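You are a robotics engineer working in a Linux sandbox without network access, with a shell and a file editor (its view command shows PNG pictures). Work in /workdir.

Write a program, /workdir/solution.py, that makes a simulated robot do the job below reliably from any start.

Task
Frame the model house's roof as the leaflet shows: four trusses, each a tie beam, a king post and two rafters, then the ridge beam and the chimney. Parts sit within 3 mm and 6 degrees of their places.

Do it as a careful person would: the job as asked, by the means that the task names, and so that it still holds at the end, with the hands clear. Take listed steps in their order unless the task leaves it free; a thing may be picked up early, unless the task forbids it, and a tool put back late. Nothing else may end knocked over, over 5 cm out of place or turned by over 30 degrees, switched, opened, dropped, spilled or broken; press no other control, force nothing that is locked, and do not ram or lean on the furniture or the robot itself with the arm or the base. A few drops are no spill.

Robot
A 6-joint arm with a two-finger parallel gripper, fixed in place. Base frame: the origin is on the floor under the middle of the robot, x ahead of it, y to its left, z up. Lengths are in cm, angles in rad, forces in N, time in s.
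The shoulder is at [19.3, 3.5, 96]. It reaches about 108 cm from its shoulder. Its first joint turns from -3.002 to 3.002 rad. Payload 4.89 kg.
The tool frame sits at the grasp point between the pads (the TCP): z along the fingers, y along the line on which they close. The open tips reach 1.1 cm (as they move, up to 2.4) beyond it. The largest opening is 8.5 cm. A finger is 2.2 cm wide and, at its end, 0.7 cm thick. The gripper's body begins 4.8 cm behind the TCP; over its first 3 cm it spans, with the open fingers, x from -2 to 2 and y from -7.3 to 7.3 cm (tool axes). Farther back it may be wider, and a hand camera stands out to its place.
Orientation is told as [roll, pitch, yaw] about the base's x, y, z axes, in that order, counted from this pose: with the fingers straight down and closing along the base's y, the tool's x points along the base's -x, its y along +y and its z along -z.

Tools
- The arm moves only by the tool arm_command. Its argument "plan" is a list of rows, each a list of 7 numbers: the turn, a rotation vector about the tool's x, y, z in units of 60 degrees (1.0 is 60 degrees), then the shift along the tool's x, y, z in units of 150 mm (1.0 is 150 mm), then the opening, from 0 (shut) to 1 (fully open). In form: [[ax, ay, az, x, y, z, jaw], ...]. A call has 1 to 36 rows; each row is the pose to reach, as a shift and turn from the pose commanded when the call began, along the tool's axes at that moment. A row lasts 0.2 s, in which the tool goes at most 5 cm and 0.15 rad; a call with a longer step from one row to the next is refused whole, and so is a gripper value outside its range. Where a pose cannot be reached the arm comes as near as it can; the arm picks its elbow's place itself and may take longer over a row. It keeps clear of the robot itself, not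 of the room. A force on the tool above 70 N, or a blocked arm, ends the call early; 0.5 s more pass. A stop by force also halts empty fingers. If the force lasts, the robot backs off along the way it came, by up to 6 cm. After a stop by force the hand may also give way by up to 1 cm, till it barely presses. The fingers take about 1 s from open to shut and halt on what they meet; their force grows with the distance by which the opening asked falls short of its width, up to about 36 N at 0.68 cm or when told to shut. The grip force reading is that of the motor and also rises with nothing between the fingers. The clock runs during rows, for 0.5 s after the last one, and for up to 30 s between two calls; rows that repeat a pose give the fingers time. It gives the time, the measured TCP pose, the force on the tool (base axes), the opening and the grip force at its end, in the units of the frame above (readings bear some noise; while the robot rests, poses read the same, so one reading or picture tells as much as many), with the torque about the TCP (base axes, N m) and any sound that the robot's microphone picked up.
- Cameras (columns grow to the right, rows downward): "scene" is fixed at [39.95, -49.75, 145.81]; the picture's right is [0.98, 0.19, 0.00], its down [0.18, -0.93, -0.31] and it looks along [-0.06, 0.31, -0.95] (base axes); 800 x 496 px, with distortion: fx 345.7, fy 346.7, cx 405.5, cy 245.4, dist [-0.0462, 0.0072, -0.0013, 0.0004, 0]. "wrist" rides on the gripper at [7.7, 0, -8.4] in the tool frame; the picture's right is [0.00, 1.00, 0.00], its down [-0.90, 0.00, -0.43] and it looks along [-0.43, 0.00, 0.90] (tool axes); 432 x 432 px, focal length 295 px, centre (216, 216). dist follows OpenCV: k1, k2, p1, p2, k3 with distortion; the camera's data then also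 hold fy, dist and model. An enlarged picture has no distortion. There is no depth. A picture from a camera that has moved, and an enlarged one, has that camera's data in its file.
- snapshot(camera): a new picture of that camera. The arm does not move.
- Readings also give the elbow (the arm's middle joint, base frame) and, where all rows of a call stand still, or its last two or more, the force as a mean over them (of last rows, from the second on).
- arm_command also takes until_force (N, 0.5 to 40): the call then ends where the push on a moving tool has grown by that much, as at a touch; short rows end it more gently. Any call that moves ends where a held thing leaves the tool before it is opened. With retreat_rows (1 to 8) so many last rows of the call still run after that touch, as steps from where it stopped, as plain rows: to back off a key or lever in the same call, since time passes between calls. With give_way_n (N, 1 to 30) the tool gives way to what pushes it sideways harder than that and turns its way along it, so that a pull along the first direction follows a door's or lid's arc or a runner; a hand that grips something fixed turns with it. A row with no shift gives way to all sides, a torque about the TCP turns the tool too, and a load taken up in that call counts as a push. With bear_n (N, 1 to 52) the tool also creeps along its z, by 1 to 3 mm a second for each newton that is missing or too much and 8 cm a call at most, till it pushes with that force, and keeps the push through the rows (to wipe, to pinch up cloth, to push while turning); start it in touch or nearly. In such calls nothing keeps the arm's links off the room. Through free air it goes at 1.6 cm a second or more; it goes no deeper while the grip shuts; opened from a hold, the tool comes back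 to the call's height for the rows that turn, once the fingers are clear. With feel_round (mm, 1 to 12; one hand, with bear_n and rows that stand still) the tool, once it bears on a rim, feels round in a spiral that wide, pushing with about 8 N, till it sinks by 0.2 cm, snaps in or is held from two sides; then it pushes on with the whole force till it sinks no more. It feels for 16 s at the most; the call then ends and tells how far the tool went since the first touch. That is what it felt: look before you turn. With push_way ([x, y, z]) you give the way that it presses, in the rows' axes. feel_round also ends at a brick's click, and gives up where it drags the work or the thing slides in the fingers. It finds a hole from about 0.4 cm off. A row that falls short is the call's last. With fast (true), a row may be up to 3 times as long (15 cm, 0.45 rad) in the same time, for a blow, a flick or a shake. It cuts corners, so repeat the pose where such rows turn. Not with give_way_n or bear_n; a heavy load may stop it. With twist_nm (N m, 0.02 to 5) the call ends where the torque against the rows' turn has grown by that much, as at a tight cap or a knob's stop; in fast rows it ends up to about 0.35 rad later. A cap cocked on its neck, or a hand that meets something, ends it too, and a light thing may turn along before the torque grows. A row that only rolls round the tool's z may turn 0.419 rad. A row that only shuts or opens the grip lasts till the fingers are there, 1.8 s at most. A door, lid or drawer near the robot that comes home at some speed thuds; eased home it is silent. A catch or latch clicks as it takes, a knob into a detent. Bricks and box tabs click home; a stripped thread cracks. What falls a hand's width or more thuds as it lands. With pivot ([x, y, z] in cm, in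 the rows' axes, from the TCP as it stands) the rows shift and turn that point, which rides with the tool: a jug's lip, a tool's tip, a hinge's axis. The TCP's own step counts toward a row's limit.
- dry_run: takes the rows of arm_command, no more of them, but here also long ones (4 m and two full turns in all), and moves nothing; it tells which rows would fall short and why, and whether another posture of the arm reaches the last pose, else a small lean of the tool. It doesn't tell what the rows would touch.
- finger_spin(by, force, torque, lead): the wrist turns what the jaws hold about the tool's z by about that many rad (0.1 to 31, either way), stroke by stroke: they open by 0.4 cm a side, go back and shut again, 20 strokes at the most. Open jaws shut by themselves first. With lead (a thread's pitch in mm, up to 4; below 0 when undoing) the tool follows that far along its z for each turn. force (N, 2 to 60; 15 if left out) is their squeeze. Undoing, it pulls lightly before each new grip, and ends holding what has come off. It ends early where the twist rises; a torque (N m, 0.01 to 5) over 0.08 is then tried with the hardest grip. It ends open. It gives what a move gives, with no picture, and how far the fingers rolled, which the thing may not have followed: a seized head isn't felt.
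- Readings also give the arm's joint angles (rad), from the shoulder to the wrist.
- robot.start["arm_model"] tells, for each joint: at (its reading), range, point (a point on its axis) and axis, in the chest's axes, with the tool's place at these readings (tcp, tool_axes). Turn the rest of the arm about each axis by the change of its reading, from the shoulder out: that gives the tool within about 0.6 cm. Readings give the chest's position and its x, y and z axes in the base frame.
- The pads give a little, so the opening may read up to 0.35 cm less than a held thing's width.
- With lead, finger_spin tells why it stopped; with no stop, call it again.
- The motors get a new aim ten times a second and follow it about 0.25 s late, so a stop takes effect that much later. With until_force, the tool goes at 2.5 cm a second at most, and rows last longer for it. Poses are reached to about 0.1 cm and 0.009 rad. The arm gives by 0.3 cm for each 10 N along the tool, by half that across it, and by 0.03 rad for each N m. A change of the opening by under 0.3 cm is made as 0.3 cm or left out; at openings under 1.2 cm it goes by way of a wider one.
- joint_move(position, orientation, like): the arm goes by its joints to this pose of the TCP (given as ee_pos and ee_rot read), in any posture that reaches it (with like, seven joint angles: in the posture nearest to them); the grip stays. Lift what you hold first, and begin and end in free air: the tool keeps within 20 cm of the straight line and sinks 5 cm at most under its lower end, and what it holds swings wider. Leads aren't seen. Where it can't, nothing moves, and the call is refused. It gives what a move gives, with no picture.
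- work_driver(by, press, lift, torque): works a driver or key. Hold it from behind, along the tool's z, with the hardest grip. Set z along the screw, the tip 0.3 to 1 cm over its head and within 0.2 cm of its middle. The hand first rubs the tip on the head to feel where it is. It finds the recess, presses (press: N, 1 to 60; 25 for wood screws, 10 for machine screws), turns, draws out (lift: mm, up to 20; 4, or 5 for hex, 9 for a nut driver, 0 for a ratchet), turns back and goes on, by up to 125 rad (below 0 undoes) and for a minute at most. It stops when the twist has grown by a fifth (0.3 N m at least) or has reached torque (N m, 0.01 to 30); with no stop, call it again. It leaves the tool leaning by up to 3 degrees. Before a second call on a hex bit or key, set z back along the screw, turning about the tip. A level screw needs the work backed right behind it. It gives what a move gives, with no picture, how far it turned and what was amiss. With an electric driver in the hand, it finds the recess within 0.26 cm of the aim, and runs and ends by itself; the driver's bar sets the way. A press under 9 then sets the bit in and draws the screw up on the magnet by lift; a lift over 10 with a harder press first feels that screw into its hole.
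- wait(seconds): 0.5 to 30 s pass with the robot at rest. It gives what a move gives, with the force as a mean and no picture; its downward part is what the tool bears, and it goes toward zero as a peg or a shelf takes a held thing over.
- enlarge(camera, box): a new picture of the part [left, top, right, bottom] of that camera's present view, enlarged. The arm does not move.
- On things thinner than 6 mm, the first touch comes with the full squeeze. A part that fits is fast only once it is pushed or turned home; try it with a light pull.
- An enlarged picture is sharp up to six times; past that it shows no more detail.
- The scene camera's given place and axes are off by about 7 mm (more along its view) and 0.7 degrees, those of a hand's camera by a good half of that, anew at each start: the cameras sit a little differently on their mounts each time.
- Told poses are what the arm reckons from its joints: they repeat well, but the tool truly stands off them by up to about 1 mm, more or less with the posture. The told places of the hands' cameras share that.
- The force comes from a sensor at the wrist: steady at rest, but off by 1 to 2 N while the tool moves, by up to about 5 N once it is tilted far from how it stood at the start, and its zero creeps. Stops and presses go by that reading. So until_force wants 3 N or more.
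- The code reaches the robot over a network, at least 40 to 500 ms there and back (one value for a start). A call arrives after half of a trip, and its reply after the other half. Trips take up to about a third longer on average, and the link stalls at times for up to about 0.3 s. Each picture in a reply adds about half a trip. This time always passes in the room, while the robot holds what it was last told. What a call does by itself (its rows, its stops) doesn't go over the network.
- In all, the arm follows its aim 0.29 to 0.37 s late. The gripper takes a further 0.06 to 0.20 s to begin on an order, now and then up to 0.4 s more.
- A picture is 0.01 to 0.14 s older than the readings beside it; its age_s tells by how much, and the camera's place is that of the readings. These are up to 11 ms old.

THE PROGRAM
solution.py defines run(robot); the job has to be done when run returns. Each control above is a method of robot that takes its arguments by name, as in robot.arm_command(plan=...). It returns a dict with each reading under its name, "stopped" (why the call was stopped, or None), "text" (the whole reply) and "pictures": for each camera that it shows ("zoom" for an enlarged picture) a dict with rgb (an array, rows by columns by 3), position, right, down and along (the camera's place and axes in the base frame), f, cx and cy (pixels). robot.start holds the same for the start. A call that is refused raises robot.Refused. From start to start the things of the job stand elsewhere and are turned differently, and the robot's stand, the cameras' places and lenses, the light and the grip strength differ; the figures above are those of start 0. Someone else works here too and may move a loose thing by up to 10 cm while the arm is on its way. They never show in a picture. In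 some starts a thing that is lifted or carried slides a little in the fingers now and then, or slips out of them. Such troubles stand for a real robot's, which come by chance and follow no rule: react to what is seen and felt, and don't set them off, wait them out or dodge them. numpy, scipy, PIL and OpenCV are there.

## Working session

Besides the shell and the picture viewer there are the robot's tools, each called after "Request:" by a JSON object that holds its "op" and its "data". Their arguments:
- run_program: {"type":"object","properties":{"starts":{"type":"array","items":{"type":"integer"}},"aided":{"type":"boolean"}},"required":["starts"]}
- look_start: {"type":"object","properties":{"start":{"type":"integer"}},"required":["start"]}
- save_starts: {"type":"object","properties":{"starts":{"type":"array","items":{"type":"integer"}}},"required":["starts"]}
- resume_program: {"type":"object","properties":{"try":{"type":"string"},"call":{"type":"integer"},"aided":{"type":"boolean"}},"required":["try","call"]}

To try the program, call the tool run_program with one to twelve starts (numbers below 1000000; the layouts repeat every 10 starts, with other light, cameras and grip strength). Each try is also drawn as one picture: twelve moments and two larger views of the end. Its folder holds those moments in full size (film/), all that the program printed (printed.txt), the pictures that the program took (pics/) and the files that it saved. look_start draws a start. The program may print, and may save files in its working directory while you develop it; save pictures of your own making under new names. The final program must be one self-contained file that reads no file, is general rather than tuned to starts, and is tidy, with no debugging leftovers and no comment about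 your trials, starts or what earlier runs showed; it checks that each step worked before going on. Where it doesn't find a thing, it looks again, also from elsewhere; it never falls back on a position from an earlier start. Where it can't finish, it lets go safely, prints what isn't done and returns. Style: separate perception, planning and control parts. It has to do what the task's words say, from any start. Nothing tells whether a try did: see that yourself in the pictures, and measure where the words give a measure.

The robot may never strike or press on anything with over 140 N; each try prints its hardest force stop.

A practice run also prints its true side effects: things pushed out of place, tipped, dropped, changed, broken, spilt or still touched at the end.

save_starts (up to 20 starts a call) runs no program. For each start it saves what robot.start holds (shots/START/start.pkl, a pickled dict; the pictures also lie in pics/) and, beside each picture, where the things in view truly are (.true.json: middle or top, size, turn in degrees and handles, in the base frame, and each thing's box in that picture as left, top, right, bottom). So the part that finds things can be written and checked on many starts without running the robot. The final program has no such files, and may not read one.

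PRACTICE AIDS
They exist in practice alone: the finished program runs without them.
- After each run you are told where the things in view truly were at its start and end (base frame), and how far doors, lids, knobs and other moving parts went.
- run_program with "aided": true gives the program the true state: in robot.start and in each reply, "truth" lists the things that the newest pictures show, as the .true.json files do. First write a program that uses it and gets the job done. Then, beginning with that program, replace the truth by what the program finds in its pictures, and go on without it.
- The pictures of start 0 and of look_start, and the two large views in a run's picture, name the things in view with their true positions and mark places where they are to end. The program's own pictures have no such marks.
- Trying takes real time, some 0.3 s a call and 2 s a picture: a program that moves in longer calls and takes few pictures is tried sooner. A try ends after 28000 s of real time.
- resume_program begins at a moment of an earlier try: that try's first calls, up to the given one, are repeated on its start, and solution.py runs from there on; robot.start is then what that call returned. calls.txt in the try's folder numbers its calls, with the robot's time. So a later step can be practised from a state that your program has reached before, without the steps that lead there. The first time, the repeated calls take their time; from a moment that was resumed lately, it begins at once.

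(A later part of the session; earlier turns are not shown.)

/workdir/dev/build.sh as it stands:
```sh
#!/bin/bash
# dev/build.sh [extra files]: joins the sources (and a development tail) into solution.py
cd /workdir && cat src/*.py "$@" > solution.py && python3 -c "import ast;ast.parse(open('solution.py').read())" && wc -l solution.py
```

```bash
cd /workdir && cat src/34_scene.py
```

```text
# ======================================================================================================
# Perception: keeping track of the table
# ======================================================================================================

FROM_AFAR, FROM_NEAR = (1.4, 1.0, 0.6), (0.35, 0.25, 0.15, 0.1)
BORNE_OUT, CERTAIN, BEYOND_DOUBT = 0.52, 0.7, 0.88
LEAST_CONVICTION, FAIR_CONVICTION, MOST_CONVICTION = 5.0, 10.0, 15.0
TRACKED = {"house": 0.5, "holder": 0.7}
UPRIGHT = np.array([1.0, 1.0, 1.0, 0.001, 0.001, 0.1])
NUDGED = np.array([0.15, 0.15, 0.15, 0.03, 0.03, 0.03])
SOCKETED = np.array([0.15, 0.15, 0.02, 0.03, 0.03, 0.03])
PLAY = np.array([0.05, 0.05, 0.03, 0.008, 0.008, 0.015])
DRAGGED = np.array([0.15, 0.15, 0.02, 0.0005, 0.0005, 0.01])
GRIPPED = np.array([0.1, 0.05, 0.06, 0.005, 0.012, 0.005])
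SLID = np.array([1.0, 0.05, 0.6, 0.005, 0.25, 0.005])
# How a load may have slid between the pads, each with the reaches of the search for its edges.
SLIDES = [(np.eye(4), FROM_NEAR)] + [(turn(Y, angle), (0.25, 0.25, 0.15, 0.1)) for angle in np.linspace(-0.3, 0.3, 16)] + [
    (shift(x, 0, z) @ turn(Y, angle), (0.45, 0.45) + FROM_NEAR) for angle in (0, -0.15, 0.15, -0.3, 0.3, -0.5, 0.5)
    for x, z in ((0, 0), (-0.6, 0), (0.6, 0), (0, 0.6))]
SPOT = Shape([box(-1, 1, -1, 1, 0, 1)])
LAYOUT_ORDER = ("leaflet", "chimney", "rack", "post", "stand", "holder", "tie", "ridge", "rafter")


def leeway(body):
    """How far a body that has not been disturbed may be from where it is thought to be."""
    return FLAT if body.flat else SOCKETED if body.sunk else NUDGED


def paint_agreement(body, views, others):
    """The share of a body's visible probes that show its paint, and how many views' worth of them are visible."""
    probes = apply(body.T, probes_of(body.kind)[0] + body.shape.centre)
    paint, in_front, _ = LOOKS[body.kind]
    good = total = 0.0
    for view in views:
        shown = view.shows(probes, [b for b in (*view.riders, *others) if b is not body])
        u, v = np.round(view.project(probes[shown])[0] / 2).astype(int).T
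        shares = view.paints
        good += shares[paint][v, u].sum()
        total += shown.sum() - 0.8 * sum(shares[other][v, u].sum() for other in in_front)
    return good / max(total, 1e-9), total / len(probes)


def clearance(body, others):
    """How far a body is from the nearest of the others; below zero where it reaches into one."""
    near = [b for b in others if b is not body and np.linalg.norm(b.middle - body.middle) < b.shape.radius + body.shape.radius]
    points = apply(body.T, body.shape.surface[::3])
    gaps = [(b.shape.depth(apply(inv(b.T), points)).min(), b.kind in ("stand", "holder", "house")) for b in near]
    return min([9.0] + [max(gap, -0.3) if has_sockets else gap for gap, has_sockets in gaps])


@functools.lru_cache(None)
def resting_faces(kind, slope=0.0):
    """The planes on which a thing can lie still, even on such a slope."""
    shape = SHAPES[kind]
    weight, planes = shape.surface.mean(0), faces_of(shape.corners)[0]
    heights = -(planes[:, :3] @ weight + planes[:, 3])
    cosines = planes[:, :3] @ planes[:, :3].T
    steepest = cosines + slope * np.sqrt(np.maximum(1 - cosines ** 2, 0))
    return planes[(heights[:, None] * steepest <= heights + 1e-6).all(1)]


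class Scene:
    """All that is known to stand on the table, and the load: a body whose pose is given in the tool frame."""

    def __init__(self):
        self.bodies, self.lost, self.built = [], [], {}
        self.house = self.table = self.bounds = self.ground = self.load = None

    def of_kind(self, kind):
        return [body for body in self.bodies if body.kind == kind]

    def loose_parts(self):
        return [body for body in self.bodies if body.kind in PARTS and not body.bearer]

    def strays(self):
        """The parts that have fallen onto the house or into it."""
        def on_house(part):
            shadow = apply(inv(self.house.T), np.vstack([part.corners, part.middle])) * (1, 1, 0) + BASE_TOP / 2 * Z
            return self.house.shape.depth(shadow).min() < -0.4

        return [part for part in self.loose_parts() if not part.sunk and on_house(part)]

    def missing(self, kind):
        return COUNTS[kind] - len(self.of_kind(kind)) - (self.load is not None and self.load.kind == kind)

    def open_places(self):
        """What is left of the leaflet's first unfinished step."""
        return next(filter(None, ([place for place in step if place not in self.built] for step in STEPS)), [])

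    def bears(self, place):
        return any(below is place for above in self.built for _, below in above.joints)

    def remove(self, body):
        self.bodies.remove(body)
        self.built = {place: part for place, part in self.built.items() if part is not body}

    def lose(self, body):
        """A thing is not where it was. Its old place stays barred till it is found."""
        self.remove(body)
        self.lost.append(body)

    def enter(self, part):
        """Counts a part as built in if it sits in an empty place; tells whether it does."""
        self.built = {place: body for place, body in self.built.items() if body is not part}
        part.bearer = None
        for place in itertools.chain(*STEPS):
            for T in place.poses if place.kind == part.kind and place not in self.built else ():
                seated = Body(part.kind, self.house.T @ T)
                if np.linalg.norm(seated.middle - part.middle) < 0.3 and apart(seated.T, part.T)[1] < 5 * DEG:
                    part.T, part.bearer, self.built[place] = part.T @ inv(T) @ place.T, self.house, part
        return part.bearer is not None

    def play(self, place):
        """How far the parts that bear a place have it shifted and turned, in the house's frame."""
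        if not place.joints:
            return np.eye(4)
        points = np.array([point for point, _ in place.joints])
        moved = np.array([apply(inv(self.house.T) @ self.built[below].T @ inv(below.T), point) if below else point
                          for point, below in place.joints]) - points
        middle, arms = points.mean(0), (points - points.mean(0)) * (1, 1, 0)
        yaw = np.cross(arms, moved)[:, 2].sum() / ((arms ** 2).sum() + 1e-9)
        return shift(middle + moved.mean(0) * (1, 1, 0)) @ turn(Z, yaw) @ shift(-middle)

    def merit(self, body, views, others):
        """How well the pictures, and the things around, bear a body out: 1 at best."""
        edges, _ = agreement(body, views, others)
        paint, seen = paint_agreement(body, views, others)
        if body.kind in BEAMS:
            paint = np.clip(paint, min(1, 3 * (edges - 0.6)), 1.5 * edges)
        merit = (0.6 * edges + 0.4 * paint) * min(1, 0.5 + seen)
        if body.kind not in PARTS:
            return merit
        height, gap = body.corners[:, 2].min() - self.table, clearance(body, others)
        return merit - 0.5 * max(0, -min(height, gap + 0.1) - 0.3) - 0.15 * np.clip(min(height, gap) - 0.6, 0, 2)

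    def settle(self, body, views):
        """Lays a part flat where it nearly is, unless the pictures tell otherwise."""
        planes = resting_faces(body.kind)
        plane = planes[(planes[:, :3] @ body.T[2, :3]).argmin()]
        axis, height = np.cross(body.T[:3, :3] @ plane[:3], -Z), -plane[:3] @ body.shape.centre - plane[3]
        floor = self.table + RACK_PLATE * (body.kind == "post" and plane[2] < -0.99)
        if np.linalg.norm(axis) < 7 * DEG and abs(body.middle[2] - height - floor) < 0.45:
            flat = Body(body.kind, shift(*body.middle[:2], floor + height) @ turn(unit(axis), np.arcsin(np.linalg.norm(axis)))
                        @ shift(-body.middle) @ body.T)
            others = [b for b in self.bodies if b is not body]
            fit({flat: FLAT}, views, others, FROM_NEAR, drift=0)
            if agreement(flat, views, others)[0] > agreement(body, views, others)[0] - 0.06:
                body.T, body.flat = flat.T, True
                return
        body.flat = False

    def take_up(self, part, tool, grasp):
        """Makes a part the load. The pads have squared it up between them; along them it sits as it lay."""
        error, pad = inv(tool) @ part.T @ grasp.T, np.array([0, 0, 1.5])
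        kept = shift(apply(error, pad) * (1, 0, 1)) @ turn(Y, rotation_vector(error)[1]) @ shift(-pad)
        self.remove(part)
        self.load, part.T, part.rides, part.bearer, part.examined, part.views = part, kept @ inv(grasp.T), True, None, False, []

    def set_down(self, T, sunk):
        """The load stands at T, so deep in a socket or on pegs."""
        part, self.load = self.load, None
        part.T, part.rides, part.flat, part.sunk, part.examined = T, False, False, sunk, True
        part.stays.append(T)
        self.bodies.append(part)
        return part

    def drop(self, tool):
        """The load has left the fingers, and is to be looked for on the table below them."""
        self.lost.append(Body(self.load.kind, shift(*apply(tool, self.load.middle)[:2], self.table), SPOT))
        self.load = None

    def tell_apart(self, body, views, spread, axes=np.eye(3)):
        """Turns a body the other way round, which looks much alike, if the views outweigh the earlier ones."""
        def weigh(T):
            body.T = T
            fit({body: spread}, views, self.bodies, (0.25, 0.15, 0.1), axes, drift=0)
            good, total = tally([body], views, self.bodies)
            return good[RIM] - 0.35 * total[RIM] - 0.65 * (total[CORNER] - good[CORNER]), good.sum() > BORNE_OUT * total.sum(), body.T

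        (evidence, _, T), (twin_evidence, twin_fits, twin) = (
            max((weigh(way @ shift(x, 0, 0)) for x in (0, -0.25, 0.25)), key=lambda entry: entry[0])
            for way in (body.T, body.T @ LOOKALIKES[body.kind]))
        lead = body.conviction + evidence - twin_evidence
        body.T = twin if lead < 0 and twin_fits else T
        body.conviction = np.clip(abs(lead) if twin_fits else lead, LEAST_CONVICTION, MOST_CONVICTION)

    def best_of(self, kind, poses, views, spread, others, reaches=()):
        """The body that the views bear out best, of those fitted from some poses; and its merit."""
        rivals = [Body(kind, T) for T in poses]
        for body in rivals:
            if spread is FLAT:
                body.T[2, 3] += self.table + RACK_PLATE * (kind == "post") - body.corners[:, 2].min()
            fit({body: spread}, views, others, reaches or (2.5,) * (LOOKS[kind][2] >= 1) + FROM_AFAR + FROM_NEAR, drift=0)
        merits = [self.merit(body, views, others) for body in rivals]
        return rivals[np.argmax(merits)], max(merits)

    def candidates(self, kind, views, low, high, any_way, others, count):
        """What may be an unknown thing of a kind between two corners of the table: (body, merit), the best first."""
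        top = 20 if any_way or kind == "leaflet" else SHAPES[kind].corners[:, 2].max() + 1
        groups = guesses(views, kind, others or [self.house], (*low, self.table), (*high, self.table + top), any_way)
        found = [self.best_of(kind, poses, views, FREE if any_way else FLAT, others) for _, poses in itertools.islice(groups, count)]
        if any_way and kind in BEAMS:
            found += [(body, self.merit(body, views, others))
                      for body in beams(views[:7], kind, others, (*low, self.table + 1), (*high, self.table + top))]
        return sorted(found, key=lambda pair: -pair[1])

    def detect(self, kind, views, low, high, any_way):
        """Looks for the missing things of a kind between two corners of the table, and adds those that it finds."""
        added = []
        while self.missing(kind) > 0:
            found, fresh = self.candidates(kind, views, low, high, any_way, self.bodies, self.missing(kind) + 4), []
            for body, merit in found:
                if merit > max(BORNE_OUT, found[0][1] - 0.15) and clearance(body, fresh) > 1.0 and self.missing(kind) > 0:
                    body.flat, body.merit, body.conviction = not any_way, merit, LEAST_CONVICTION * (not any_way)
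                    if any_way:
                        self.settle(body, views)
                    self.bodies.append(body)
                    fresh.append(body)
            if not fresh:
                break
            added += fresh
        for body in added:
            same = [lost for lost in self.lost if lost.kind == kind]
            if same:
                self.lost.remove(min(same, key=lambda lost: np.linalg.norm(lost.middle - body.middle)))
        return added

    def move(self, body, T):
        motion = T @ inv(body.T)
        for carried in [body] + [b for b in self.bodies if b.bearer is body]:
            carried.T = motion @ carried.T

    def confirm(self, body, views):
        """Refits a body to fresh views, from farther off if need be; tells whether they bear it out."""
        others, found = [b for b in self.bodies if b is not body], []
        for spread, reaches in ((leeway(body), FROM_NEAR), (FLAT if body.flat else FREE, FROM_AFAR + FROM_NEAR)):
            trial = Body(body.kind, body.T)
            fit({trial: spread}, views, others, reaches, drift=0)
            found.append((self.merit(trial, views, others), trial.T))
            if found[0][0] > CERTAIN:
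                break
        body.merit, T = max(found, key=lambda pair: pair[0])
        if body.merit > BORNE_OUT:
            self.move(body, T)
        return body.merit > BORNE_OUT

    def relocate(self, body, views, radius):
        """Searches afresh around a body, and moves it to any pose that the views bear out better."""
        others, middle = [b for b in self.bodies if b is not body and b.bearer is not body], body.middle[:2]
        for rival, merit in self.candidates(body.kind, views, middle - radius, middle + radius, body.kind in PARTS, others, 3):
            if merit > max(body.merit + 0.03, BORNE_OUT) and np.abs(rival.middle - body.middle).max() < radius - body.shape.radius / 2:
                self.move(body, rival.T)
                body.merit, body.conviction = merit, 0.0

    def second_guess(self, part, views):
        """Turns a part round and draws it along its length, if the views then bear it out better."""
        poses = [part.T @ way @ shift(along * LONG_AXIS[part.kind])
                 for way in (np.eye(4), *OTHER_WAYS.get(part.kind, ())) for along in np.arange(-2.1, 2.2, 0.6)]
        rival, merit = self.best_of(part.kind, poses, views, FREE, [b for b in self.bodies if b is not part], (0.45, 0.45) + FROM_NEAR)
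        if merit > part.merit + 0.02:
            part.T, part.merit = rival.T, merit

    def examine(self, body, views):
        """Refits a body to close views from several sides; tells whether they bear it out."""
        body.flat = body.kind not in PARTS
        self.confirm(body, views)
        if body.merit < CERTAIN:
            self.relocate(body, views, body.shape.radius + (10 if body is self.house else 3))
        if body.kind in PARTS and not body.bearer and not body.sunk and 0.4 < body.merit < BEYOND_DOUBT:
            self.second_guess(body, views)
        if body.merit > BORNE_OUT - 0.1 * body.flat:
            fit({body: FLAT if body.flat else FREE}, views, self.bodies, FROM_NEAR)
            body.merit = self.merit(body, views, self.bodies)
        if body.merit < BORNE_OUT:
            return False
        if body.kind in PARTS:
            self.settle(body, views)
        if body.kind in LOOKALIKES and not body.bearer:
            self.tell_apart(body, views, FLAT if body.flat else FREE)
        body.examined, body.views = True, views
        self.enter(body)
        return True

    def follow(self, body, view):
        """Refits a body to one fresh view, and to the last ones too if it has not moved since."""
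        before = body.T
        if not self.confirm(body, [view]):
            return False
        distance, angle = apart(before @ shift(body.shape.centre), body.T @ shift(body.shape.centre))
        if distance > 0.5 or angle > 0.1:
            body.views, body.examined = [], False
        if body.kind in BEAMS and body.flat and not body.examined and body.merit > CERTAIN:
            self.tell_apart(body, [view], FLAT)
        if body.views and not body.flat:
            fit({body: leeway(body)}, body.views + [view], self.bodies, FROM_NEAR[1:])
        body.views = body.views[-2:] + [view]
        return True

    def review(self, views):
        """Follows up the loose things that fresh views do not show where they were."""
        for body in [b for b in self.bodies if not b.bearer and b is not self.house]:
            paint, seen = paint_agreement(body, views, self.bodies)
            if seen > 0.7 and paint < 0.4 and not self.confirm(body, views):
                self.lose(body)

    def take_stock(self, views):
        """Refits all loose things to views of the whole table, and looks for those that are missing."""
        for body in [b for b in self.bodies if not b.bearer and b is not self.house]:
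            body.examined, body.views = False, []
            if not self.confirm(body, views) and paint_agreement(body, views, self.bodies)[1] > 0.7:
                self.lose(body)
        for kind in LAYOUT_ORDER:
            self.detect(kind, views, *self.bounds, kind in PARTS)

    def track(self, support, views):
        """Refits a support, and each part built into it within its play.

        Tells the share of the outlines, or of the pegs and holes if that is less, that the views bear out.
        """
        parts = dict(self.built) if support is self.house else {}
        spreads, start, found = {support: DRAGGED, **{part: PLAY for part in parts.values()}}, support.T, []
        for aside in (np.zeros(3), *rings(0, 0, [(0.3, 0)], 4)):
            support.T = start @ shift(aside)
            for place, part in parts.items():
                part.T = support.T @ place.T
            for view in views:
                view.offset = np.zeros(3)
            fit(spreads, views, self.bodies, FROM_NEAR)
            good, total = tally(spreads, views, self.bodies)
            share = min((good.sum() + 10) / (total.sum() + 10), (good[1:].sum() + 5) / (total[1:].sum() + 5))
            found.append((share - 0.03 * aside.any(), [body.T for body in spreads], [view.offset for view in views]))
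            if share > TRACKED[support.kind] + 0.15:
                break
        share, poses, offsets = max(found, key=lambda entry: entry[0])
        for body, T in zip(spreads, poses):
            body.T = T
        for view, offset in zip(views, offsets):
            view.offset = offset
        return share

    def track_load(self, view):
        """Refits the load, which may have slid between the pads; tells whether the picture bears it out.

        Where little of the load shows, it is taken to sit as it did.
        """
        load, rider, axes, found = self.load, view.riders[-1], view.tool[:3, :3], []
        pad, size = shift(0, 0, 1.5), 0.25 * (load.shape.edge_kind != PEG).sum()
        for number, (slide, reaches) in enumerate(SLIDES):
            rider.T = view.tool @ pad @ slide @ inv(pad) @ load.T
            fit({rider: SLID if number else GRIPPED}, [view], self.bodies, reaches, axes)
            good, total = tally([rider], [view], self.bodies).sum(1) / size
            distance, angle = apart(view.tool @ pad, rider.T @ inv(load.T) @ pad)
            bonus = 0.06 * (number == 0)
            found.append((good - 0.6 * total + bonus / 2 - 0.1 * angle - 0.03 * distance, (good + bonus) / (total + 0.06), rider.T))
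            if number == 0 and found[0][1] > 0.9:
                break
        _, load.merit, rider.T = max(found, key=lambda entry: entry[0])
        if rider.kind in LOOKALIKES and not load.examined:
            self.tell_apart(rider, [view], GRIPPED, axes)
        load.T, load.conviction, load.examined = inv(view.tool) @ rider.T, rider.conviction, True
        return load.merit > 0.4

    def find_house(self, views, height):
        """Looks for the house on a table that lies somewhere below the given height; tells whether it is there."""
        views[0].lens.table_colour = table_colour(views)
        ground = np.vstack([view.T[:3, 3] + ray * (height - 30 - view.T[2, 3]) / ray[2] for view in views
                            for ray in view.rays(view.size * np.array([(0, 0), (1, 0), (0, 0.7), (1, 0.7)]))])
        groups = guesses(views, "house", [], (*ground.min(0)[:2], height - 45), (*ground.max(0)[:2], height - 12), False)
        found = [self.best_of("house", poses, views, 2 * UPRIGHT, []) for _, poses in itertools.islice(groups, 5)]
        house, merit = max(found, key=lambda pair: pair[1], default=(None, 0))
        if merit > 0.6:
            self.house, self.bodies, self.table = house, [house], house.T[2, 3]
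        return merit > 0.6

    def calibrate(self, views):
        """Finds the camera's true seat from the fingertips, which ride with it, and from the house, which does not.

        Tells whether the views then agree on the house.
        """
        lens, house = views[0].lens, self.house
        wide = [view for view in views if view.f < 1.01 * lens.f]
        lens.table_colour = table_colour(sorted(wide, key=lambda view: np.linalg.norm(view.T[:3, 3] - house.middle))[:6])
        pads = {Body("pads", view.tool, pads_shape(view.gap), rides=True): np.zeros(6) for view in wide[1::3]}
        for body, view in zip(pads, wide[1::3]):
            view.riders.append(body)
        fit(pads, wide[1::3], [], (1.5, 1.2, 1.0, 0.6, 0.3, 0.2, 0.1, 0.1), lens_spread=np.repeat((0.6, 0.0), 3))
        house.T = self.best_of("house", [house.T, house.T @ shift(-1.75, 0, 0) @ turn(Z, np.pi) @ shift(1.75, 0, 0),
                                         house.T @ turn(Z, np.pi)], views, UPRIGHT, [])[0].T
        fit({house: UPRIGHT, **pads}, views, [], (0.45, 0.45, 0.35, 0.3, 0.2, 0.15, 0.1, 0.1, 0.1),
            lens_spread=np.repeat((0.3, 0.01), 3))
        self.table = house.T[2, 3]
        eyes = np.array([view.T[:2, 3] for view in views] + [house.middle[:2]])
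        self.bounds = np.minimum(eyes.min(0) - 16, house.middle[:2] - 50), np.maximum(eyes.max(0) + 16, house.middle[:2] + 50)
        return self.merit(house, views, []) > 0.6

    def detect_layout(self, views):
        """Finds what is missing of the things as they are laid out; the table is known to reach as far as they do."""
        for kind in LAYOUT_ORDER:
            for body in self.detect(kind, views, *self.bounds, kind == "rafter"):
                body.sunk = POST_TENON * (kind == "post")
        self.ground = ConvexHull(np.vstack([body.corners[:, :2] for body in self.bodies if body.kind != "leaflet"]))
```

```bash
cd /workdir && cat dev/tail.py dev/cfg.txt; ls runs | tail -20; ls runs/031_start81; awk 'length>120{c++} END{print c}' src/*.py
```

```text
# ---- development tail
import pickle, os, time, sys, traceback
np.set_printoptions(suppress=True,linewidth=200,precision=3)
CFG=eval(open('/workdir/dev/cfg.txt').read())
def show(T): return str(np.round(T[:3,3],2))+str(np.round(Rotation.from_matrix(T[:3,:3]).as_euler('xyz',degrees=True),1))
def lean(T): return f"lean {np.degrees(np.arccos(np.clip(-T[2,2],-1,1))):.0f} camz {T[2,0]:.2f}"
LOGF=open('log.txt','w'); D=dict(calls=0,pics=[],b=None,ck=0)
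_print=print
def L(*a):
    b=D['b']; _print(f"[{D['calls']} t={b.arm.reading['t'] if b else 0:.0f}]",*a,file=LOGF,flush=True)
def print(*a): L('!!!',*a); _print(f"[{D['calls']}]",str(a[0])[:100])
class Counted:
    def __init__(s,r): s.r=r; s.start=r.start; s.Refused=r.Refused
    def __getattr__(s,n):
        f=getattr(s.r,n)
        def g(**k):
            out=f(**k); D['calls']+=1; return out
        return g
def wrap(cls,name,after=None,before=None):
    f=getattr(cls,name)
    def g(s,*a,**k):
        t0=time.process_time(); pre=before(s,*a,**k) if before else None
        out=f(s,*a,**k)
        if after: after(s,out,pre,time.process_time()-t0,*a,**k)
        return out
    setattr(cls,name,g)
def note():
    if D['pics'] and D['pics'][-1].get('view') is not None:
        p=D['pics'][-1]; v=p['view']; sc=D['b'].scene
        p.update(bodies=[(b.kind,b.T) for b in sc.bodies],riders=[(b.kind,b.T) for b in v.riders[1:]],offset=v.offset)
def _photo(s,pic,pre,dt,*a):
    if D['pics']: D['pics'][-1].pop('view',None)
    D['pics'].append(dict({k:pic[k] for k in ('position','right','down','along','f','cx','cy')},jpg=cv2.imencode('.jpg',pic['rgb'],[1,97,cv2.IMWRITE_JPEG_SAMPLING_FACTOR,cv2.IMWRITE_JPEG_SAMPLING_FACTOR_444])[1],name=f"{D['calls']} {sys._getframe(4).f_code.co_name}",gap=s.gap,tool=s.tool,bodies=[]))
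wrap(Arm,'photograph',_photo)
def _look(s,v,pre,dt,*a): D['pics'][-1]['view']=v; note()
wrap(Surveyor,'look',_look)
def _send(s,ok,pre,dt,poses,**o):
    r=s.reading
    if CFG.get('verbose') or 'bear_n' in o or not ok and o.get('until_force') in (None,GUARD_FORCE,15,20,8) and sys._getframe(4).f_code.co_name!='press': L('   send',len(poses),list(o.values())[:1],ok,'off',(s.tool-poses[-1])[:3,3].round(2),'%.3f'%apart(s.tool,poses[-1])[1],'F',r['wrist_force'],'M',r['wrist_torque'],'gap',r['finger_gap'],(r['stopped'] or '')[:60],[l for l in r['text'].split('\n') if l.split(':')[0] not in r and l.strip()][:3] if not ok and not r['stopped'] else '',r.get('sound',''))
wrap(Arm,'send',_send)
wrap(Arm,'press',lambda s,o,p,dt,T,*a:L('  press',o[0]<FREE_RUNNING,'twist %.2f'%o[1],'dF',(s.reading['wrist_force']-p).round(1),'short',(s.tool-T)[:3,3].round(2)),lambda s,*a:np.array(s.reading['wrist_force']))
wrap(Arm,'grip',lambda s,o,p,dt,op:L('  grip',op,'gap',s.gap,s.reading['grasp_force'],'F',s.reading['wrist_force']))
wrap(Scene,'find_house',lambda s,o,p,dt,*a:L('find_house',o,show(s.house.T) if o else '','%.1fs'%dt))
wrap(Scene,'calibrate',lambda s,o,p,dt,v:L('calibrated',show(s.house.T),show(v[0].lens.error),'%.2f'%s.merit(s.house,v,[]),v[0].lens.table_colour,'%.1fs'%dt))
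wrap(Scene,'detect',lambda s,o,p,dt,k,*a:(note(),dt>.01 and L('detect',k,[(b.middle.round(1).tolist(),round(float(b.merit),2),b.flat) for b in o],'missing',s.missing(k),'%.1fs'%dt)))
for n in ('follow','examine'): wrap(Scene,n,lambda s,o,p,dt,b,v,n=n:(note(),L(' ',n,f"pic {len(D['pics'])-1}",b.kind,o,'%.2f'%b.merit,b.flat,show(b.T),'moved',show(inv(p)@b.T))),lambda s,b,v:b.T)
wrap(Scene,'tell_apart',lambda s,o,p,dt,b,v,*a:(b.conviction<15 or apart(p[0],b.T)[1]>1) and L('  tell_apart %.0f -> %.0f'%(p[1],b.conviction),'load'*b.rides,'FLIPPED'*int(apart(p[0],b.T)[1]>1)),lambda s,b,*a:(b.T,b.conviction))
wrap(Scene,'track_load',lambda s,o,p,dt,v:(note(),D.update(track='',load=f"pic {len(D['pics'])-1} load {s.load.merit:.2f} slid {(shift(0,0,-1.5)@s.load.T@inv(p)@shift(0,0,1.5))[[0,2],3].round(2)} {rotation_vector(s.load.T@inv(p))[1]/DEG:.1f}")),lambda s,v:s.load.T)
def _track(s,o,p,dt,b,v):
    note(); D['track']=f"{b.kind} {o:.2f} {(inv(p)@b.T)[:2,3].round(2)}"
    if len(v)>1: L('ROOF',D['track'],[round(float(s.merit(b,v,s.bodies)),2) for b in s.built.values()])
wrap(Scene,'track',_track,lambda s,b,v:b.T)
def _enter(s,o,p,dt,b):
    c=[(np.linalg.norm(Body(b.kind,s.house.T@T).middle-Body(b.kind,p[0]).middle)+apart(s.house.T@T,p[0])[1],P.name,T) for st in STEPS for P in st if P.kind==b.kind for T in P.poses]
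    if c:
        e,n,T=min(c,key=lambda c:c[0])
        if e<2 and not (o and p[1]): L('ENTER',n,o,show(inv(s.house.T@T)@p[0]))
wrap(Scene,'enter',_enter,lambda s,b:(b.T,b.bearer))
wrap(Planner,'in_the_way',lambda s,o,p,dt,b:L('IN THE WAY of',b.kind,[P.name for P,q in s.scene.built.items() if q in o],'%.1fs'%dt))
wrap(Planner,'drag',lambda s,o,p,dt,b,*a:not a and L('DRAG',b.kind,b.middle.round(1),o and (show(o[0]),lean(o[0]),o[1].round(1)),'%.1fs'%dt))
wrap(Builder,'put_aside',None,lambda s:L('PUT ASIDE'))
wrap(Surveyor,'take_stock',None,lambda s:L('TAKE STOCK'))
wrap(Scene,'lose',None,lambda s,b:L('LOSE',b.kind,b.middle.round(1),'%.2f'%b.merit))
wrap(Scene,'drop',None,lambda s,T:L('DROP',s.load.kind,apply(T,s.load.middle).round(1),'house frame',apply(inv(s.house.T)@T,s.load.middle).round(1)))
wrap(Planner,'route',lambda s,o,p,dt,b,*a,**k:'without' not in k and L(' route',b.kind,b.middle.round(1),'%.1f'%o[1],[(float(h.grasp.width),float(h.to_take),h.station.support and h.station.support.kind,lean(h.station.T@h.grasp.T)) for h in o[0] or []],'%.1fs'%dt))
wrap(Builder,'take',None,lambda s,b,h:L('TAKE',b.kind,show(b.T),'tip',apply(h.grasp.T,(0,0,2.4)).round(1),lean(b.T@h.grasp.T)))
wrap(Builder,'put',None,lambda s,h:L('PUT',h.station.place.name if h.station.place else h.station.support and h.station.support.kind))
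wrap(Builder,'sight',lambda s,o,p,dt,st:L('  sight',D['load'],D['track'],'off',show(inv(s.scene.house.T)@s.arm.tool@s.scene.load.T@inv(inv(s.scene.house.T)@o@s.scene.load.T))[:0],(inv(s.scene.house.T)[:3,:3]@(apply(s.arm.tool,s.scene.load.middle)-apply(o,s.scene.load.middle))).round(2),(inv(s.scene.house.T)[:3,:3]@rotation_vector(s.arm.tool@inv(o))/DEG).round(1)))
def checkpoint(s,*a):
    sc=s.scene; note()
    if sc.load or D['ck']==D['calls']: return
    D['ck']=D['calls']
    keep={b:b.views for b in sc.bodies+sc.lost}; names=[p for st in STEPS for p in st]
    B=[dict({k:v for k,v in vars(b).items() if k not in('shape','views','bearer')},built=next((names.index(p) for p,q in sc.built.items() if q is b),None),lost=b in sc.lost,spot=b.shape is SPOT,latest=b is s.latest) for b in sc.bodies+sc.lost]
    pickle.dump(dict(B=B,start=D['start'],error=s.lens.error,colour=s.lens.table_colour,table=sc.table,bounds=sc.bounds,ground=sc.ground.points,aim=s.arm.aim,doubt=s.arm.doubt,opening=s.arm.opening,reading={k:v for k,v in s.arm.reading.items() if k!='pictures'},calls=D['calls']),open(f"ck{D['calls']}.pkl",'wb'))
    L('--- checkpoint',D['calls'],'built',len(sc.built))
    if len(sc.built)>=CFG.get('upto',99) or s.arm.reading['t']>CFG.get('tmax',1e9): raise SystemExit
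wrap(Builder,'step',None,lambda s:s.scene.ground is not None and checkpoint(s))
def restore(robot,f):
    d=pickle.load(open(f,'rb')); robot.start=d['start']; s=Builder(robot); sc=s.scene; names=[p for st in STEPS for p in st]
    for e in d['B']:
        b=Body(e['kind'],e['T'],SPOT if e.get('spot') else None); vars(b).update({k:v for k,v in e.items() if k not in('built','lost','latest')}); (sc.lost if e['lost'] else sc.bodies).append(b)
        if b.kind=='house': sc.house=b
        if e['built'] is not None: sc.built[names[e['built']]]=b; b.bearer=sc.house
        if e['latest']: s.latest=b
    s.lens.error,s.lens.table_colour,sc.table,sc.bounds,sc.ground=d['error'],d['colour'],d['table'],d['bounds'],ConvexHull(d['ground'])
    s.arm.aim,s.arm.doubt,s.arm.opening,s.arm.reading,D['calls'],D['start']=d['aim'],d['doubt'],d['opening'],d['reading'],d['calls'],d['start']
    return s
wrap(Scene,'take_up',lambda s,*a:setattr(s.load,'tested',0))
_follow=Arm.follow; RNG=np.random.default_rng()
def follow(s,legs,h):
    b=D['b']; load=b.scene.load if b else None
    if load is not None and not load.examined and not getattr(load,'tested',0) and CFG.get('sab'):
        load.tested=1
        if RNG.random()<CFG['sab'].get(load.kind,0) and D.setdefault('sab',{}).get(load.kind,0)<CFG.get('sabmax',2):
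            D['sab'][load.kind]=D['sab'].get(load.kind,0)+1
            rows=[];st=s.aim
            for leg in legs:
                for r in eased([st,*leg]): rows+=r
                st=leg[-1]
            k=min(int(len(rows)*RNG.uniform(*CFG.get('sabat',(0,1)))),len(rows)-1); rows=(rows+rows[-1:]*2)[:k+3]
            if len(rows)>34: s.send(rows[:-20]); rows=rows[-20:]
            back=inv(s.aim); plan=[[*(rotation_vector(back@T)/(60*DEG)).tolist(),*((back@T)[:3,3]/15).tolist(),0.0 if i<len(rows)-3 else (s.gap+2)/8.5] for i,T in enumerate(rows)]
            s.reading=s.robot.arm_command(plan=plan); s.aim=rows[-1]; L('SABOTAGE',k,s.reading.get('sound')); raise Slip('let go on purpose')
    return _follow(s,legs,h)
Arm.follow=follow
def run(robot):
    robot=Counted(robot)
    if CFG.get('resume'):
        fs=[CFG['resume']] if isinstance(CFG['resume'],str) else CFG['resume']; st=robot.start
        f=min(fs,key=lambda f:(lambda r:abs(r['t']-st['t'])/1000+np.abs(np.subtract(r['ee_pos'],st['ee_pos'])).sum())(pickle.load(open(f,'rb'))['reading']))
        b=restore(robot,f); b.checked=len(b.scene.built); CFG['upto']=len(b.scene.built)+CFG.get('more',99)
        if CFG.get('shove'):
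            h=b.scene.house; a=RNG.uniform(0,6.28); M=shift(h.middle+CFG['shove']*np.array([np.cos(a),np.sin(a),0]))@turn(Z,RNG.uniform(-.25,.25))@shift(-h.middle); b.scene.move(h,M@h.T); D['b']=b; print('shoved',show(M))
    else:
        st=robot.start; D['start']=dict(st,pictures={'wrist':dict(st['pictures']['wrist'],rgb=st['pictures']['wrist']['rgb'][:1])}); b=Builder(robot)
    D['b']=b
    global MOST_SETBACKS
    MOST_SETBACKS=CFG.get('setbacks',MOST_SETBACKS)
    try:
        b.build(); b.finish()
        if CFG.get('leaflet'):
            lf=b.scene.of_kind('leaflet')[0]; c=apply(lf.T,(LEAFLET_DEPTH/2,0,14)); n=lf.T[:3,:3]@unit((-28,0,LEAFLET_DEPTH+8))
            for d in (40,46,52):
                C=frame(-Z,-n,c+d*n); T=C@inv(b.lens.seat)@turn(X,0)
                if b.planner.space().room(T,b.gap)>2:
                    b.go(T)
                    for k,bx in enumerate(([40,90,220,230],[210,90,390,230],[40,200,220,340],[210,200,390,340])):
                        cv2.imwrite(f'leaf{k}.jpg',robot.enlarge(camera='wrist',box=bx)['pictures']['zoom']['rgb'][:,:,::-1])
                    break
    except SystemExit: pass
    except Exception: _print(traceback.format_exc()[-900:]); L(traceback.format_exc())
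    finally:
        note()
        for p in D['pics']: p.pop('view',None)
        pickle.dump(dict(log=D['pics'],error=b.lens.error,colour=b.lens.table_colour,start=D['start']),open('log.pkl','wb')); L('END cpu %.0f'%time.process_time()); LOGF.close()
dict(setbacks=6,more=1,resume=['/workdir/runs/031_start85/ck479.pkl','/workdir/runs/031_start84/ck494.pkl','/workdir/runs/031_start82/ck482.pkl'])
026_start77
026_start78
026_start79
027_start73
028_start77
029_start75
030_start78
031_start80
031_start81
031_start82
031_start83
031_start84
031_start85
031_start86
031_start87
031_start88
031_start89
032_start85
033_start84
034_start82
calls.txt
ck102.pkl
ck123.pkl
ck129.pkl
ck146.pkl
ck165.pkl
ck183.pkl
ck200.pkl
ck206.pkl
ck269.pkl
ck286.pkl
ck303.pkl
ck322.pkl
ck340.pkl
ck358.pkl
ck375.pkl
ck392.pkl
ck411.pkl
ck42.pkl
ck431.pkl
ck437.pkl
ck455.pkl
ck471.pkl
ck489.pkl
ck508.pkl
ck526.pkl
ck544.pkl
ck562.pkl
ck581.pkl
ck599.pkl
ck61.pkl
ck622.pkl
ck638.pkl
ck655.pkl
ck661.pkl
ck679.pkl
ck685.pkl
ck703.pkl
ck709.pkl
ck81.pkl
film.png
log.pkl
log.txt
printed.txt
solution.py
68
```

```bash
cd /workdir && grep checkpoint runs/031_start81/log.txt | head -40 | tr '\n' ' '; cat > dev/cfg.txt <<'E'
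dict(setbacks=8,more=2,shove=6,resume=['/workdir/runs/031_start81/ck61.pkl','/workdir/runs/031_start81/ck165.pkl','/workdir/runs/031_start81/ck455.pkl'])
E
dev/build.sh dev/tail.py
```

```text
[42 t=74] --- checkpoint 42 built 0 [61 t=157] --- checkpoint 61 built 1 [81 t=216] --- checkpoint 81 built 2 [102 t=275] --- checkpoint 102 built 3 [123 t=335] --- checkpoint 123 built 4 [129 t=346] --- checkpoint 129 built 4 [146 t=390] --- checkpoint 146 built 5 [165 t=436] --- checkpoint 165 built 6 [183 t=474] --- checkpoint 183 built 7 [200 t=511] --- checkpoint 200 built 8 [206 t=522] --- checkpoint 206 built 8 [269 t=724] --- checkpoint 269 built 8 [286 t=764] --- checkpoint 286 built 8 [303 t=811] --- checkpoint 303 built 9 [322 t=885] --- checkpoint 322 built 9 [340 t=934] --- checkpoint 340 built 9 [358 t=976] --- checkpoint 358 built 10 [375 t=1054] --- checkpoint 375 built 10 [392 t=1101] --- checkpoint 392 built 11 [411 t=1157] --- checkpoint 411 built 11 [431 t=1216] --- checkpoint 431 built 12 [437 t=1229] --- checkpoint 437 built 12 [455 t=1305] --- checkpoint 455 built 12 [471 t=1377] --- checkpoint 471 built 12 [489 t=1421] --- checkpoint 489 built 13 [508 t=1480] --- checkpoint 508 built 13 [526 t=1529] --- checkpoint 526 built 13 [544 t=1574] --- checkpoint 544 built 14 [562 t=1647] --- checkpoint 562 built 14 [581 t=1697] --- checkpoint 581 built 14 [599 t=1741] --- checkpoint 599 built 15 [622 t=1812] --- checkpoint 622 built 15 [638 t=1876] --- checkpoint 638 built 15 [655 t=1920] --- checkpoint 655 built 16 [661 t=1930] --- checkpoint 661 built 16 [679 t=1975] --- checkpoint 679 built 17 [685 t=1986] --- checkpoint 685 built 17 [703 t=2032] --- checkpoint 703 built 18 [709 t=2044] --- checkpoint 709 built 18 2608 solution.py
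```

Request:
{"op": "resume_program", "data": {"try": "031_start81", "call": 165}}

```text
start 81: the program ran to its end; ended at 546 s after 46 calls; force stops 0; side effects: none; picture: runs/035_start81/film.png
truly, at the start (base frame, cm): model house middle [62.2, 46.6, 77.8], turned 140.0 degrees; rafter middle [30.4, 48.5, 75.2], turned -95.0 degrees; rafter middle [40.7, 43.4, 74.7], turned -45.0 degrees; rafter middle [41.5, 64.6, 75.3], turned 103.0 degrees; rafter middle [15.6, 53.7, 74.7], turned -22.0 degrees; rafter middle [15.9, 79.0, 74.7], turned -70.0 degrees; rafter middle [19.9, 61.2, 75.3], turned -6.0 degrees; rafter middle [32.5, 82.2, 74.7], turned -112.0 degrees; rafter middle [37.8, 73.3, 75.1], turned 87.0 degrees; tie beam middle [69.1, 29.7, 74.7], turned 43.0 degrees; king post middle [81.3, 13.6, 79.5], turned -42.0 degrees; tie beam middle [68.7, 22.3, 74.7], turned 52.0 degrees; king post middle [84.5, 17.0, 79.5], turned -42.0 degrees; tie beam middle [73.8, 18.2, 74.7], turned 59.0 degrees; king post middle [87.7, 20.5, 79.5], turned -42.0 degrees; tie beam middle [90.4, 8.0, 74.7], turned 63.0 degrees
truly, at the end (base frame, cm): model house middle [62.2, 46.6, 77.8], turned 140.0 degrees; rafter middle [30.4, 48.5, 75.2], turned -95.0 degrees; rafter middle [40.7, 43.4, 74.7], turned -45.0 degrees; rafter middle [41.5, 64.6, 75.3], turned 103.0 degrees; rafter middle [15.6, 53.7, 74.7], turned -22.0 degrees; rafter middle [15.9, 79.0, 74.7], turned -70.0 degrees; rafter middle [19.9, 61.2, 75.3], turned -6.0 degrees; rafter middle [32.5, 82.2, 74.7], turned -112.0 degrees; rafter middle [37.8, 73.3, 75.1], turned 87.0 degrees; tie beam middle [66.7, 54.6, 79.9], turned -40.0 degrees; king post middle [55.0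, 40.9, 84.3], turned 140.0 degrees; tie beam middle [62.8, 50.1, 79.9], turned -40.0 degrees; king post middle [59.0, 45.5, 84.3], turned 140.0 degrees; tie beam middle [59.0, 45.4, 79.9], turned -40.0 degrees; king post middle [66.7, 54.7, 84.3], turned -40.0 degrees; tie beam middle [55.0, 40.9, 79.9], turned -40.0 degrees
[165] shoved
[182] Trying again: the house may have moved.
```

```bash
cd /workdir && cut -c1-200 runs/035_start81/log.txt | head -70
```

```text
[165 t=436] !!! shoved [-2.96 13.38  0.  ][  0.    0.  -12.8]
[165 t=436] --- checkpoint 165 built 6
[165 t=436]  route post [84.6 17.1 79.5] 3.7 [(1.4, 3.0, 'house', 'lean 0 camz 0.00')] 0.9s
[165 t=436] TAKE post [84.57 17.06 74.58][ -0.    0.  137.4] tip [0.  0.  6.4] lean 0 camz 0.00
[168 t=443]   follow pic 0 post True 0.94 True [84.43 17.07 74.58][ -0.    0.  137.7] moved [0.11 0.08 0.  ][-0.   0.   0.3]
[170 t=450]   grip 0 gap 1.41 20.1 F [-0.6, 0.4, -0.1]
[171 t=453] PUT king post 3
[182 t=477]   examine pic 5 house True 0.82 True [60.86 47.81 73.98][  0.   -0.  139.8] moved [ 4.77  4.09 -0.01][ 0.  -0.1 12.6]
[182 t=477] !!! Trying again: the house may have moved.
[182 t=477]  route post [ 63.4  54.1 102.4] 2.5 [(1.4, 0.0, 'house', 'lean 1 camz -0.01')] 0.0s
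[182 t=477] PUT king post 3
[184 t=482]   sight pic 6 load 0.89 slid [0.   0.01] 0.3 house 0.81 [-0.08  0.01] off  [ 0.1  -0.   10.75] [ 0.1 -0.2 -0.1]
[187 t=488]   sight pic 7 load 0.89 slid [-0.01  0.01] 0.3 house 0.88 [-0.01  0.  ] off  [-0.02 -0.03  1.66] [-0.3 -0.4 -0.1]
[188 t=491]   press True twist 0.05 dF [-0.7  0.2  0.5] short [ 0.03  0.02 -0.03]
[189 t=493]   press False twist 0.01 dF [-0.3 -0.2  3.3] short [0.03 0.01 0.19]
[190 t=493]   sight pic 8 load 0.89 slid [-0.01  0.  ] 0.1 house 0.83 [-0.01  0.01] off  [-0.02 -0.02 -0.03] [-0.1  0.  -0.1]
[191 t=497]   grip 3.0 gap 3.0 0.1 F [-0.9, 0.2, -0.8]
[193 t=500]   follow pic 9 post True 0.91 False [59.01 45.47 79.22][  0.    1.1 -40.2] moved [-0.04 -0.    0.05][-0.1  1.1  0.2]
[193 t=500] ENTER king post 3 True [ 0.02  0.04 -0.15][0.  1.1 0. ]
[193 t=500] --- checkpoint 193 built 7
[193 t=500]  route post [81.4 13.6 79.5] 3.5 [(1.4, 3.0, 'house', 'lean 0 camz 0.00')] 0.1s
[193 t=500] TAKE post [81.41 13.61 74.57][ -0.    0.  137.6] tip [0.  0.  5.4] lean 0 camz 0.00
[196 t=510]   follow pic 10 post True 0.95 True [81.28 13.62 74.57][ -0.    0.  137.7] moved [0.1  0.08 0.  ][-0.   0.   0.1]
[198 t=516]   grip 0 gap 1.41 20.1 F [-0.4, 0.2, 0.3]
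[199 t=519] PUT king post 4
[201 t=526]   sight pic 11 load 0.90 slid [-0.02 -0.  ] 0.3 house 0.80 [ 0.   -0.01] off  [-0.08  0.02 10.87] [-0.2 -0.2  0.1]
[204 t=531]   sight pic 12 load 0.90 slid [0.   0.01] 0.3 house 0.78 [-0.04 -0.01] off  [0.1  0.02 1.69] [-0.2 -0.5  0. ]
[206 t=536]   press True twist 0.07 dF [-0.8 -0.3  0.3] short [-0.02  0.03  0.04]
[207 t=538]   press False twist 0.03 dF [-0.2 -0.3  3.1] short [-0.05  0.    0.2 ]
[208 t=538]   sight pic 13 load 0.89 slid [-0.01  0.02] 0.2 house 0.79 [ 0.01 -0.01] off  [-0.01  0.04  0.01] [ 0.  -0.3  0.3]
[209 t=542]   grip 3.0 gap 3.0 0.0 F [-0.1, 0.6, -0.2]
[211 t=545]   follow pic 14 post True 0.93 False [55.05 40.89 79.21][  0.    1.  -40.1] moved [-0.03  0.03  0.04][0.  0.7 0. ]
[211 t=545] ENTER king post 4 True [-0.04 -0.05 -0.17][0.  1.  0.3]
[211 t=545] --- checkpoint 211 built 8
[211 t=545] END cpu 10
```

Request:
{"op": "resume_program", "data": {"try": "031_start81", "call": 455}}

```text
start 81: the program ran to its end; ended at 1590 s after 99 calls; force stops 0; side effects: none; picture: runs/036_start81/film.png
truly, at the start (base frame, cm): model house middle [62.2, 46.6, 77.8], turned 140.0 degrees; rafter middle [30.4, 48.5, 75.2], turned -95.0 degrees; rafter middle [40.7, 43.4, 74.7], turned -45.0 degrees; rafter middle [41.5, 64.6, 75.3], turned 103.0 degrees; rafter middle [15.6, 53.7, 74.7], turned -22.0 degrees; rafter middle [15.9, 79.0, 74.7], turned -70.0 degrees; rafter middle [19.9, 61.2, 75.3], turned -6.0 degrees; rafter middle [32.5, 82.2, 74.7], turned -112.0 degrees; rafter middle [37.8, 73.3, 75.1], turned 87.0 degrees; tie beam middle [69.1, 29.7, 74.7], turned 43.0 degrees; king post middle [81.3, 13.6, 79.5], turned -42.0 degrees; tie beam middle [68.7, 22.3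, 74.7], turned 52.0 degrees; king post middle [84.5, 17.0, 79.5], turned -42.0 degrees; tie beam middle [73.8, 18.2, 74.7], turned 59.0 degrees; king post middle [87.7, 20.5, 79.5], turned -42.0 degrees; tie beam middle [90.4, 8.0, 74.7], turned 63.0 degrees
truly, at the end (base frame, cm): model house middle [62.2, 46.6, 77.8], turned 140.0 degrees; rafter middle [59.3, 37.3, 83.2], turned -40.0 degrees; rafter middle [40.7, 43.4, 74.7], turned -45.0 degrees; rafter middle [58.5, 53.7, 83.2], turned 140.0 degrees; rafter middle [71.0, 51.0, 83.2], turned -40.0 degrees; rafter middle [67.1, 46.5, 83.2], turned -40.0 degrees; rafter middle [19.9, 61.2, 75.3], turned -6.0 degrees; rafter middle [63.2, 41.8, 83.2], turned -40.0 degrees; rafter middle [62.4, 58.3, 83.2], turned 140.0 degrees; tie beam middle [66.7, 54.6, 79.9], turned -40.0 degrees; king post middle [55.0, 40.9, 84.3], turned -40.0 degrees; tie beam middle [62.8, 50.1, 79.9], turned -40.0 degrees; king post middle [58.8, 45.5, 84.3], turned -40.0 degrees; tie beam middle [58.9, 45.5, 79.9], turned -40.0 degrees; king post middle [66.7, 54.7, 84.3], turned -40.0 degrees; tie beam middle [55.0, 40.9, 79.9], turned -40.0 degrees
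[455] shoved
[488] Trying again: the house may have moved.
```

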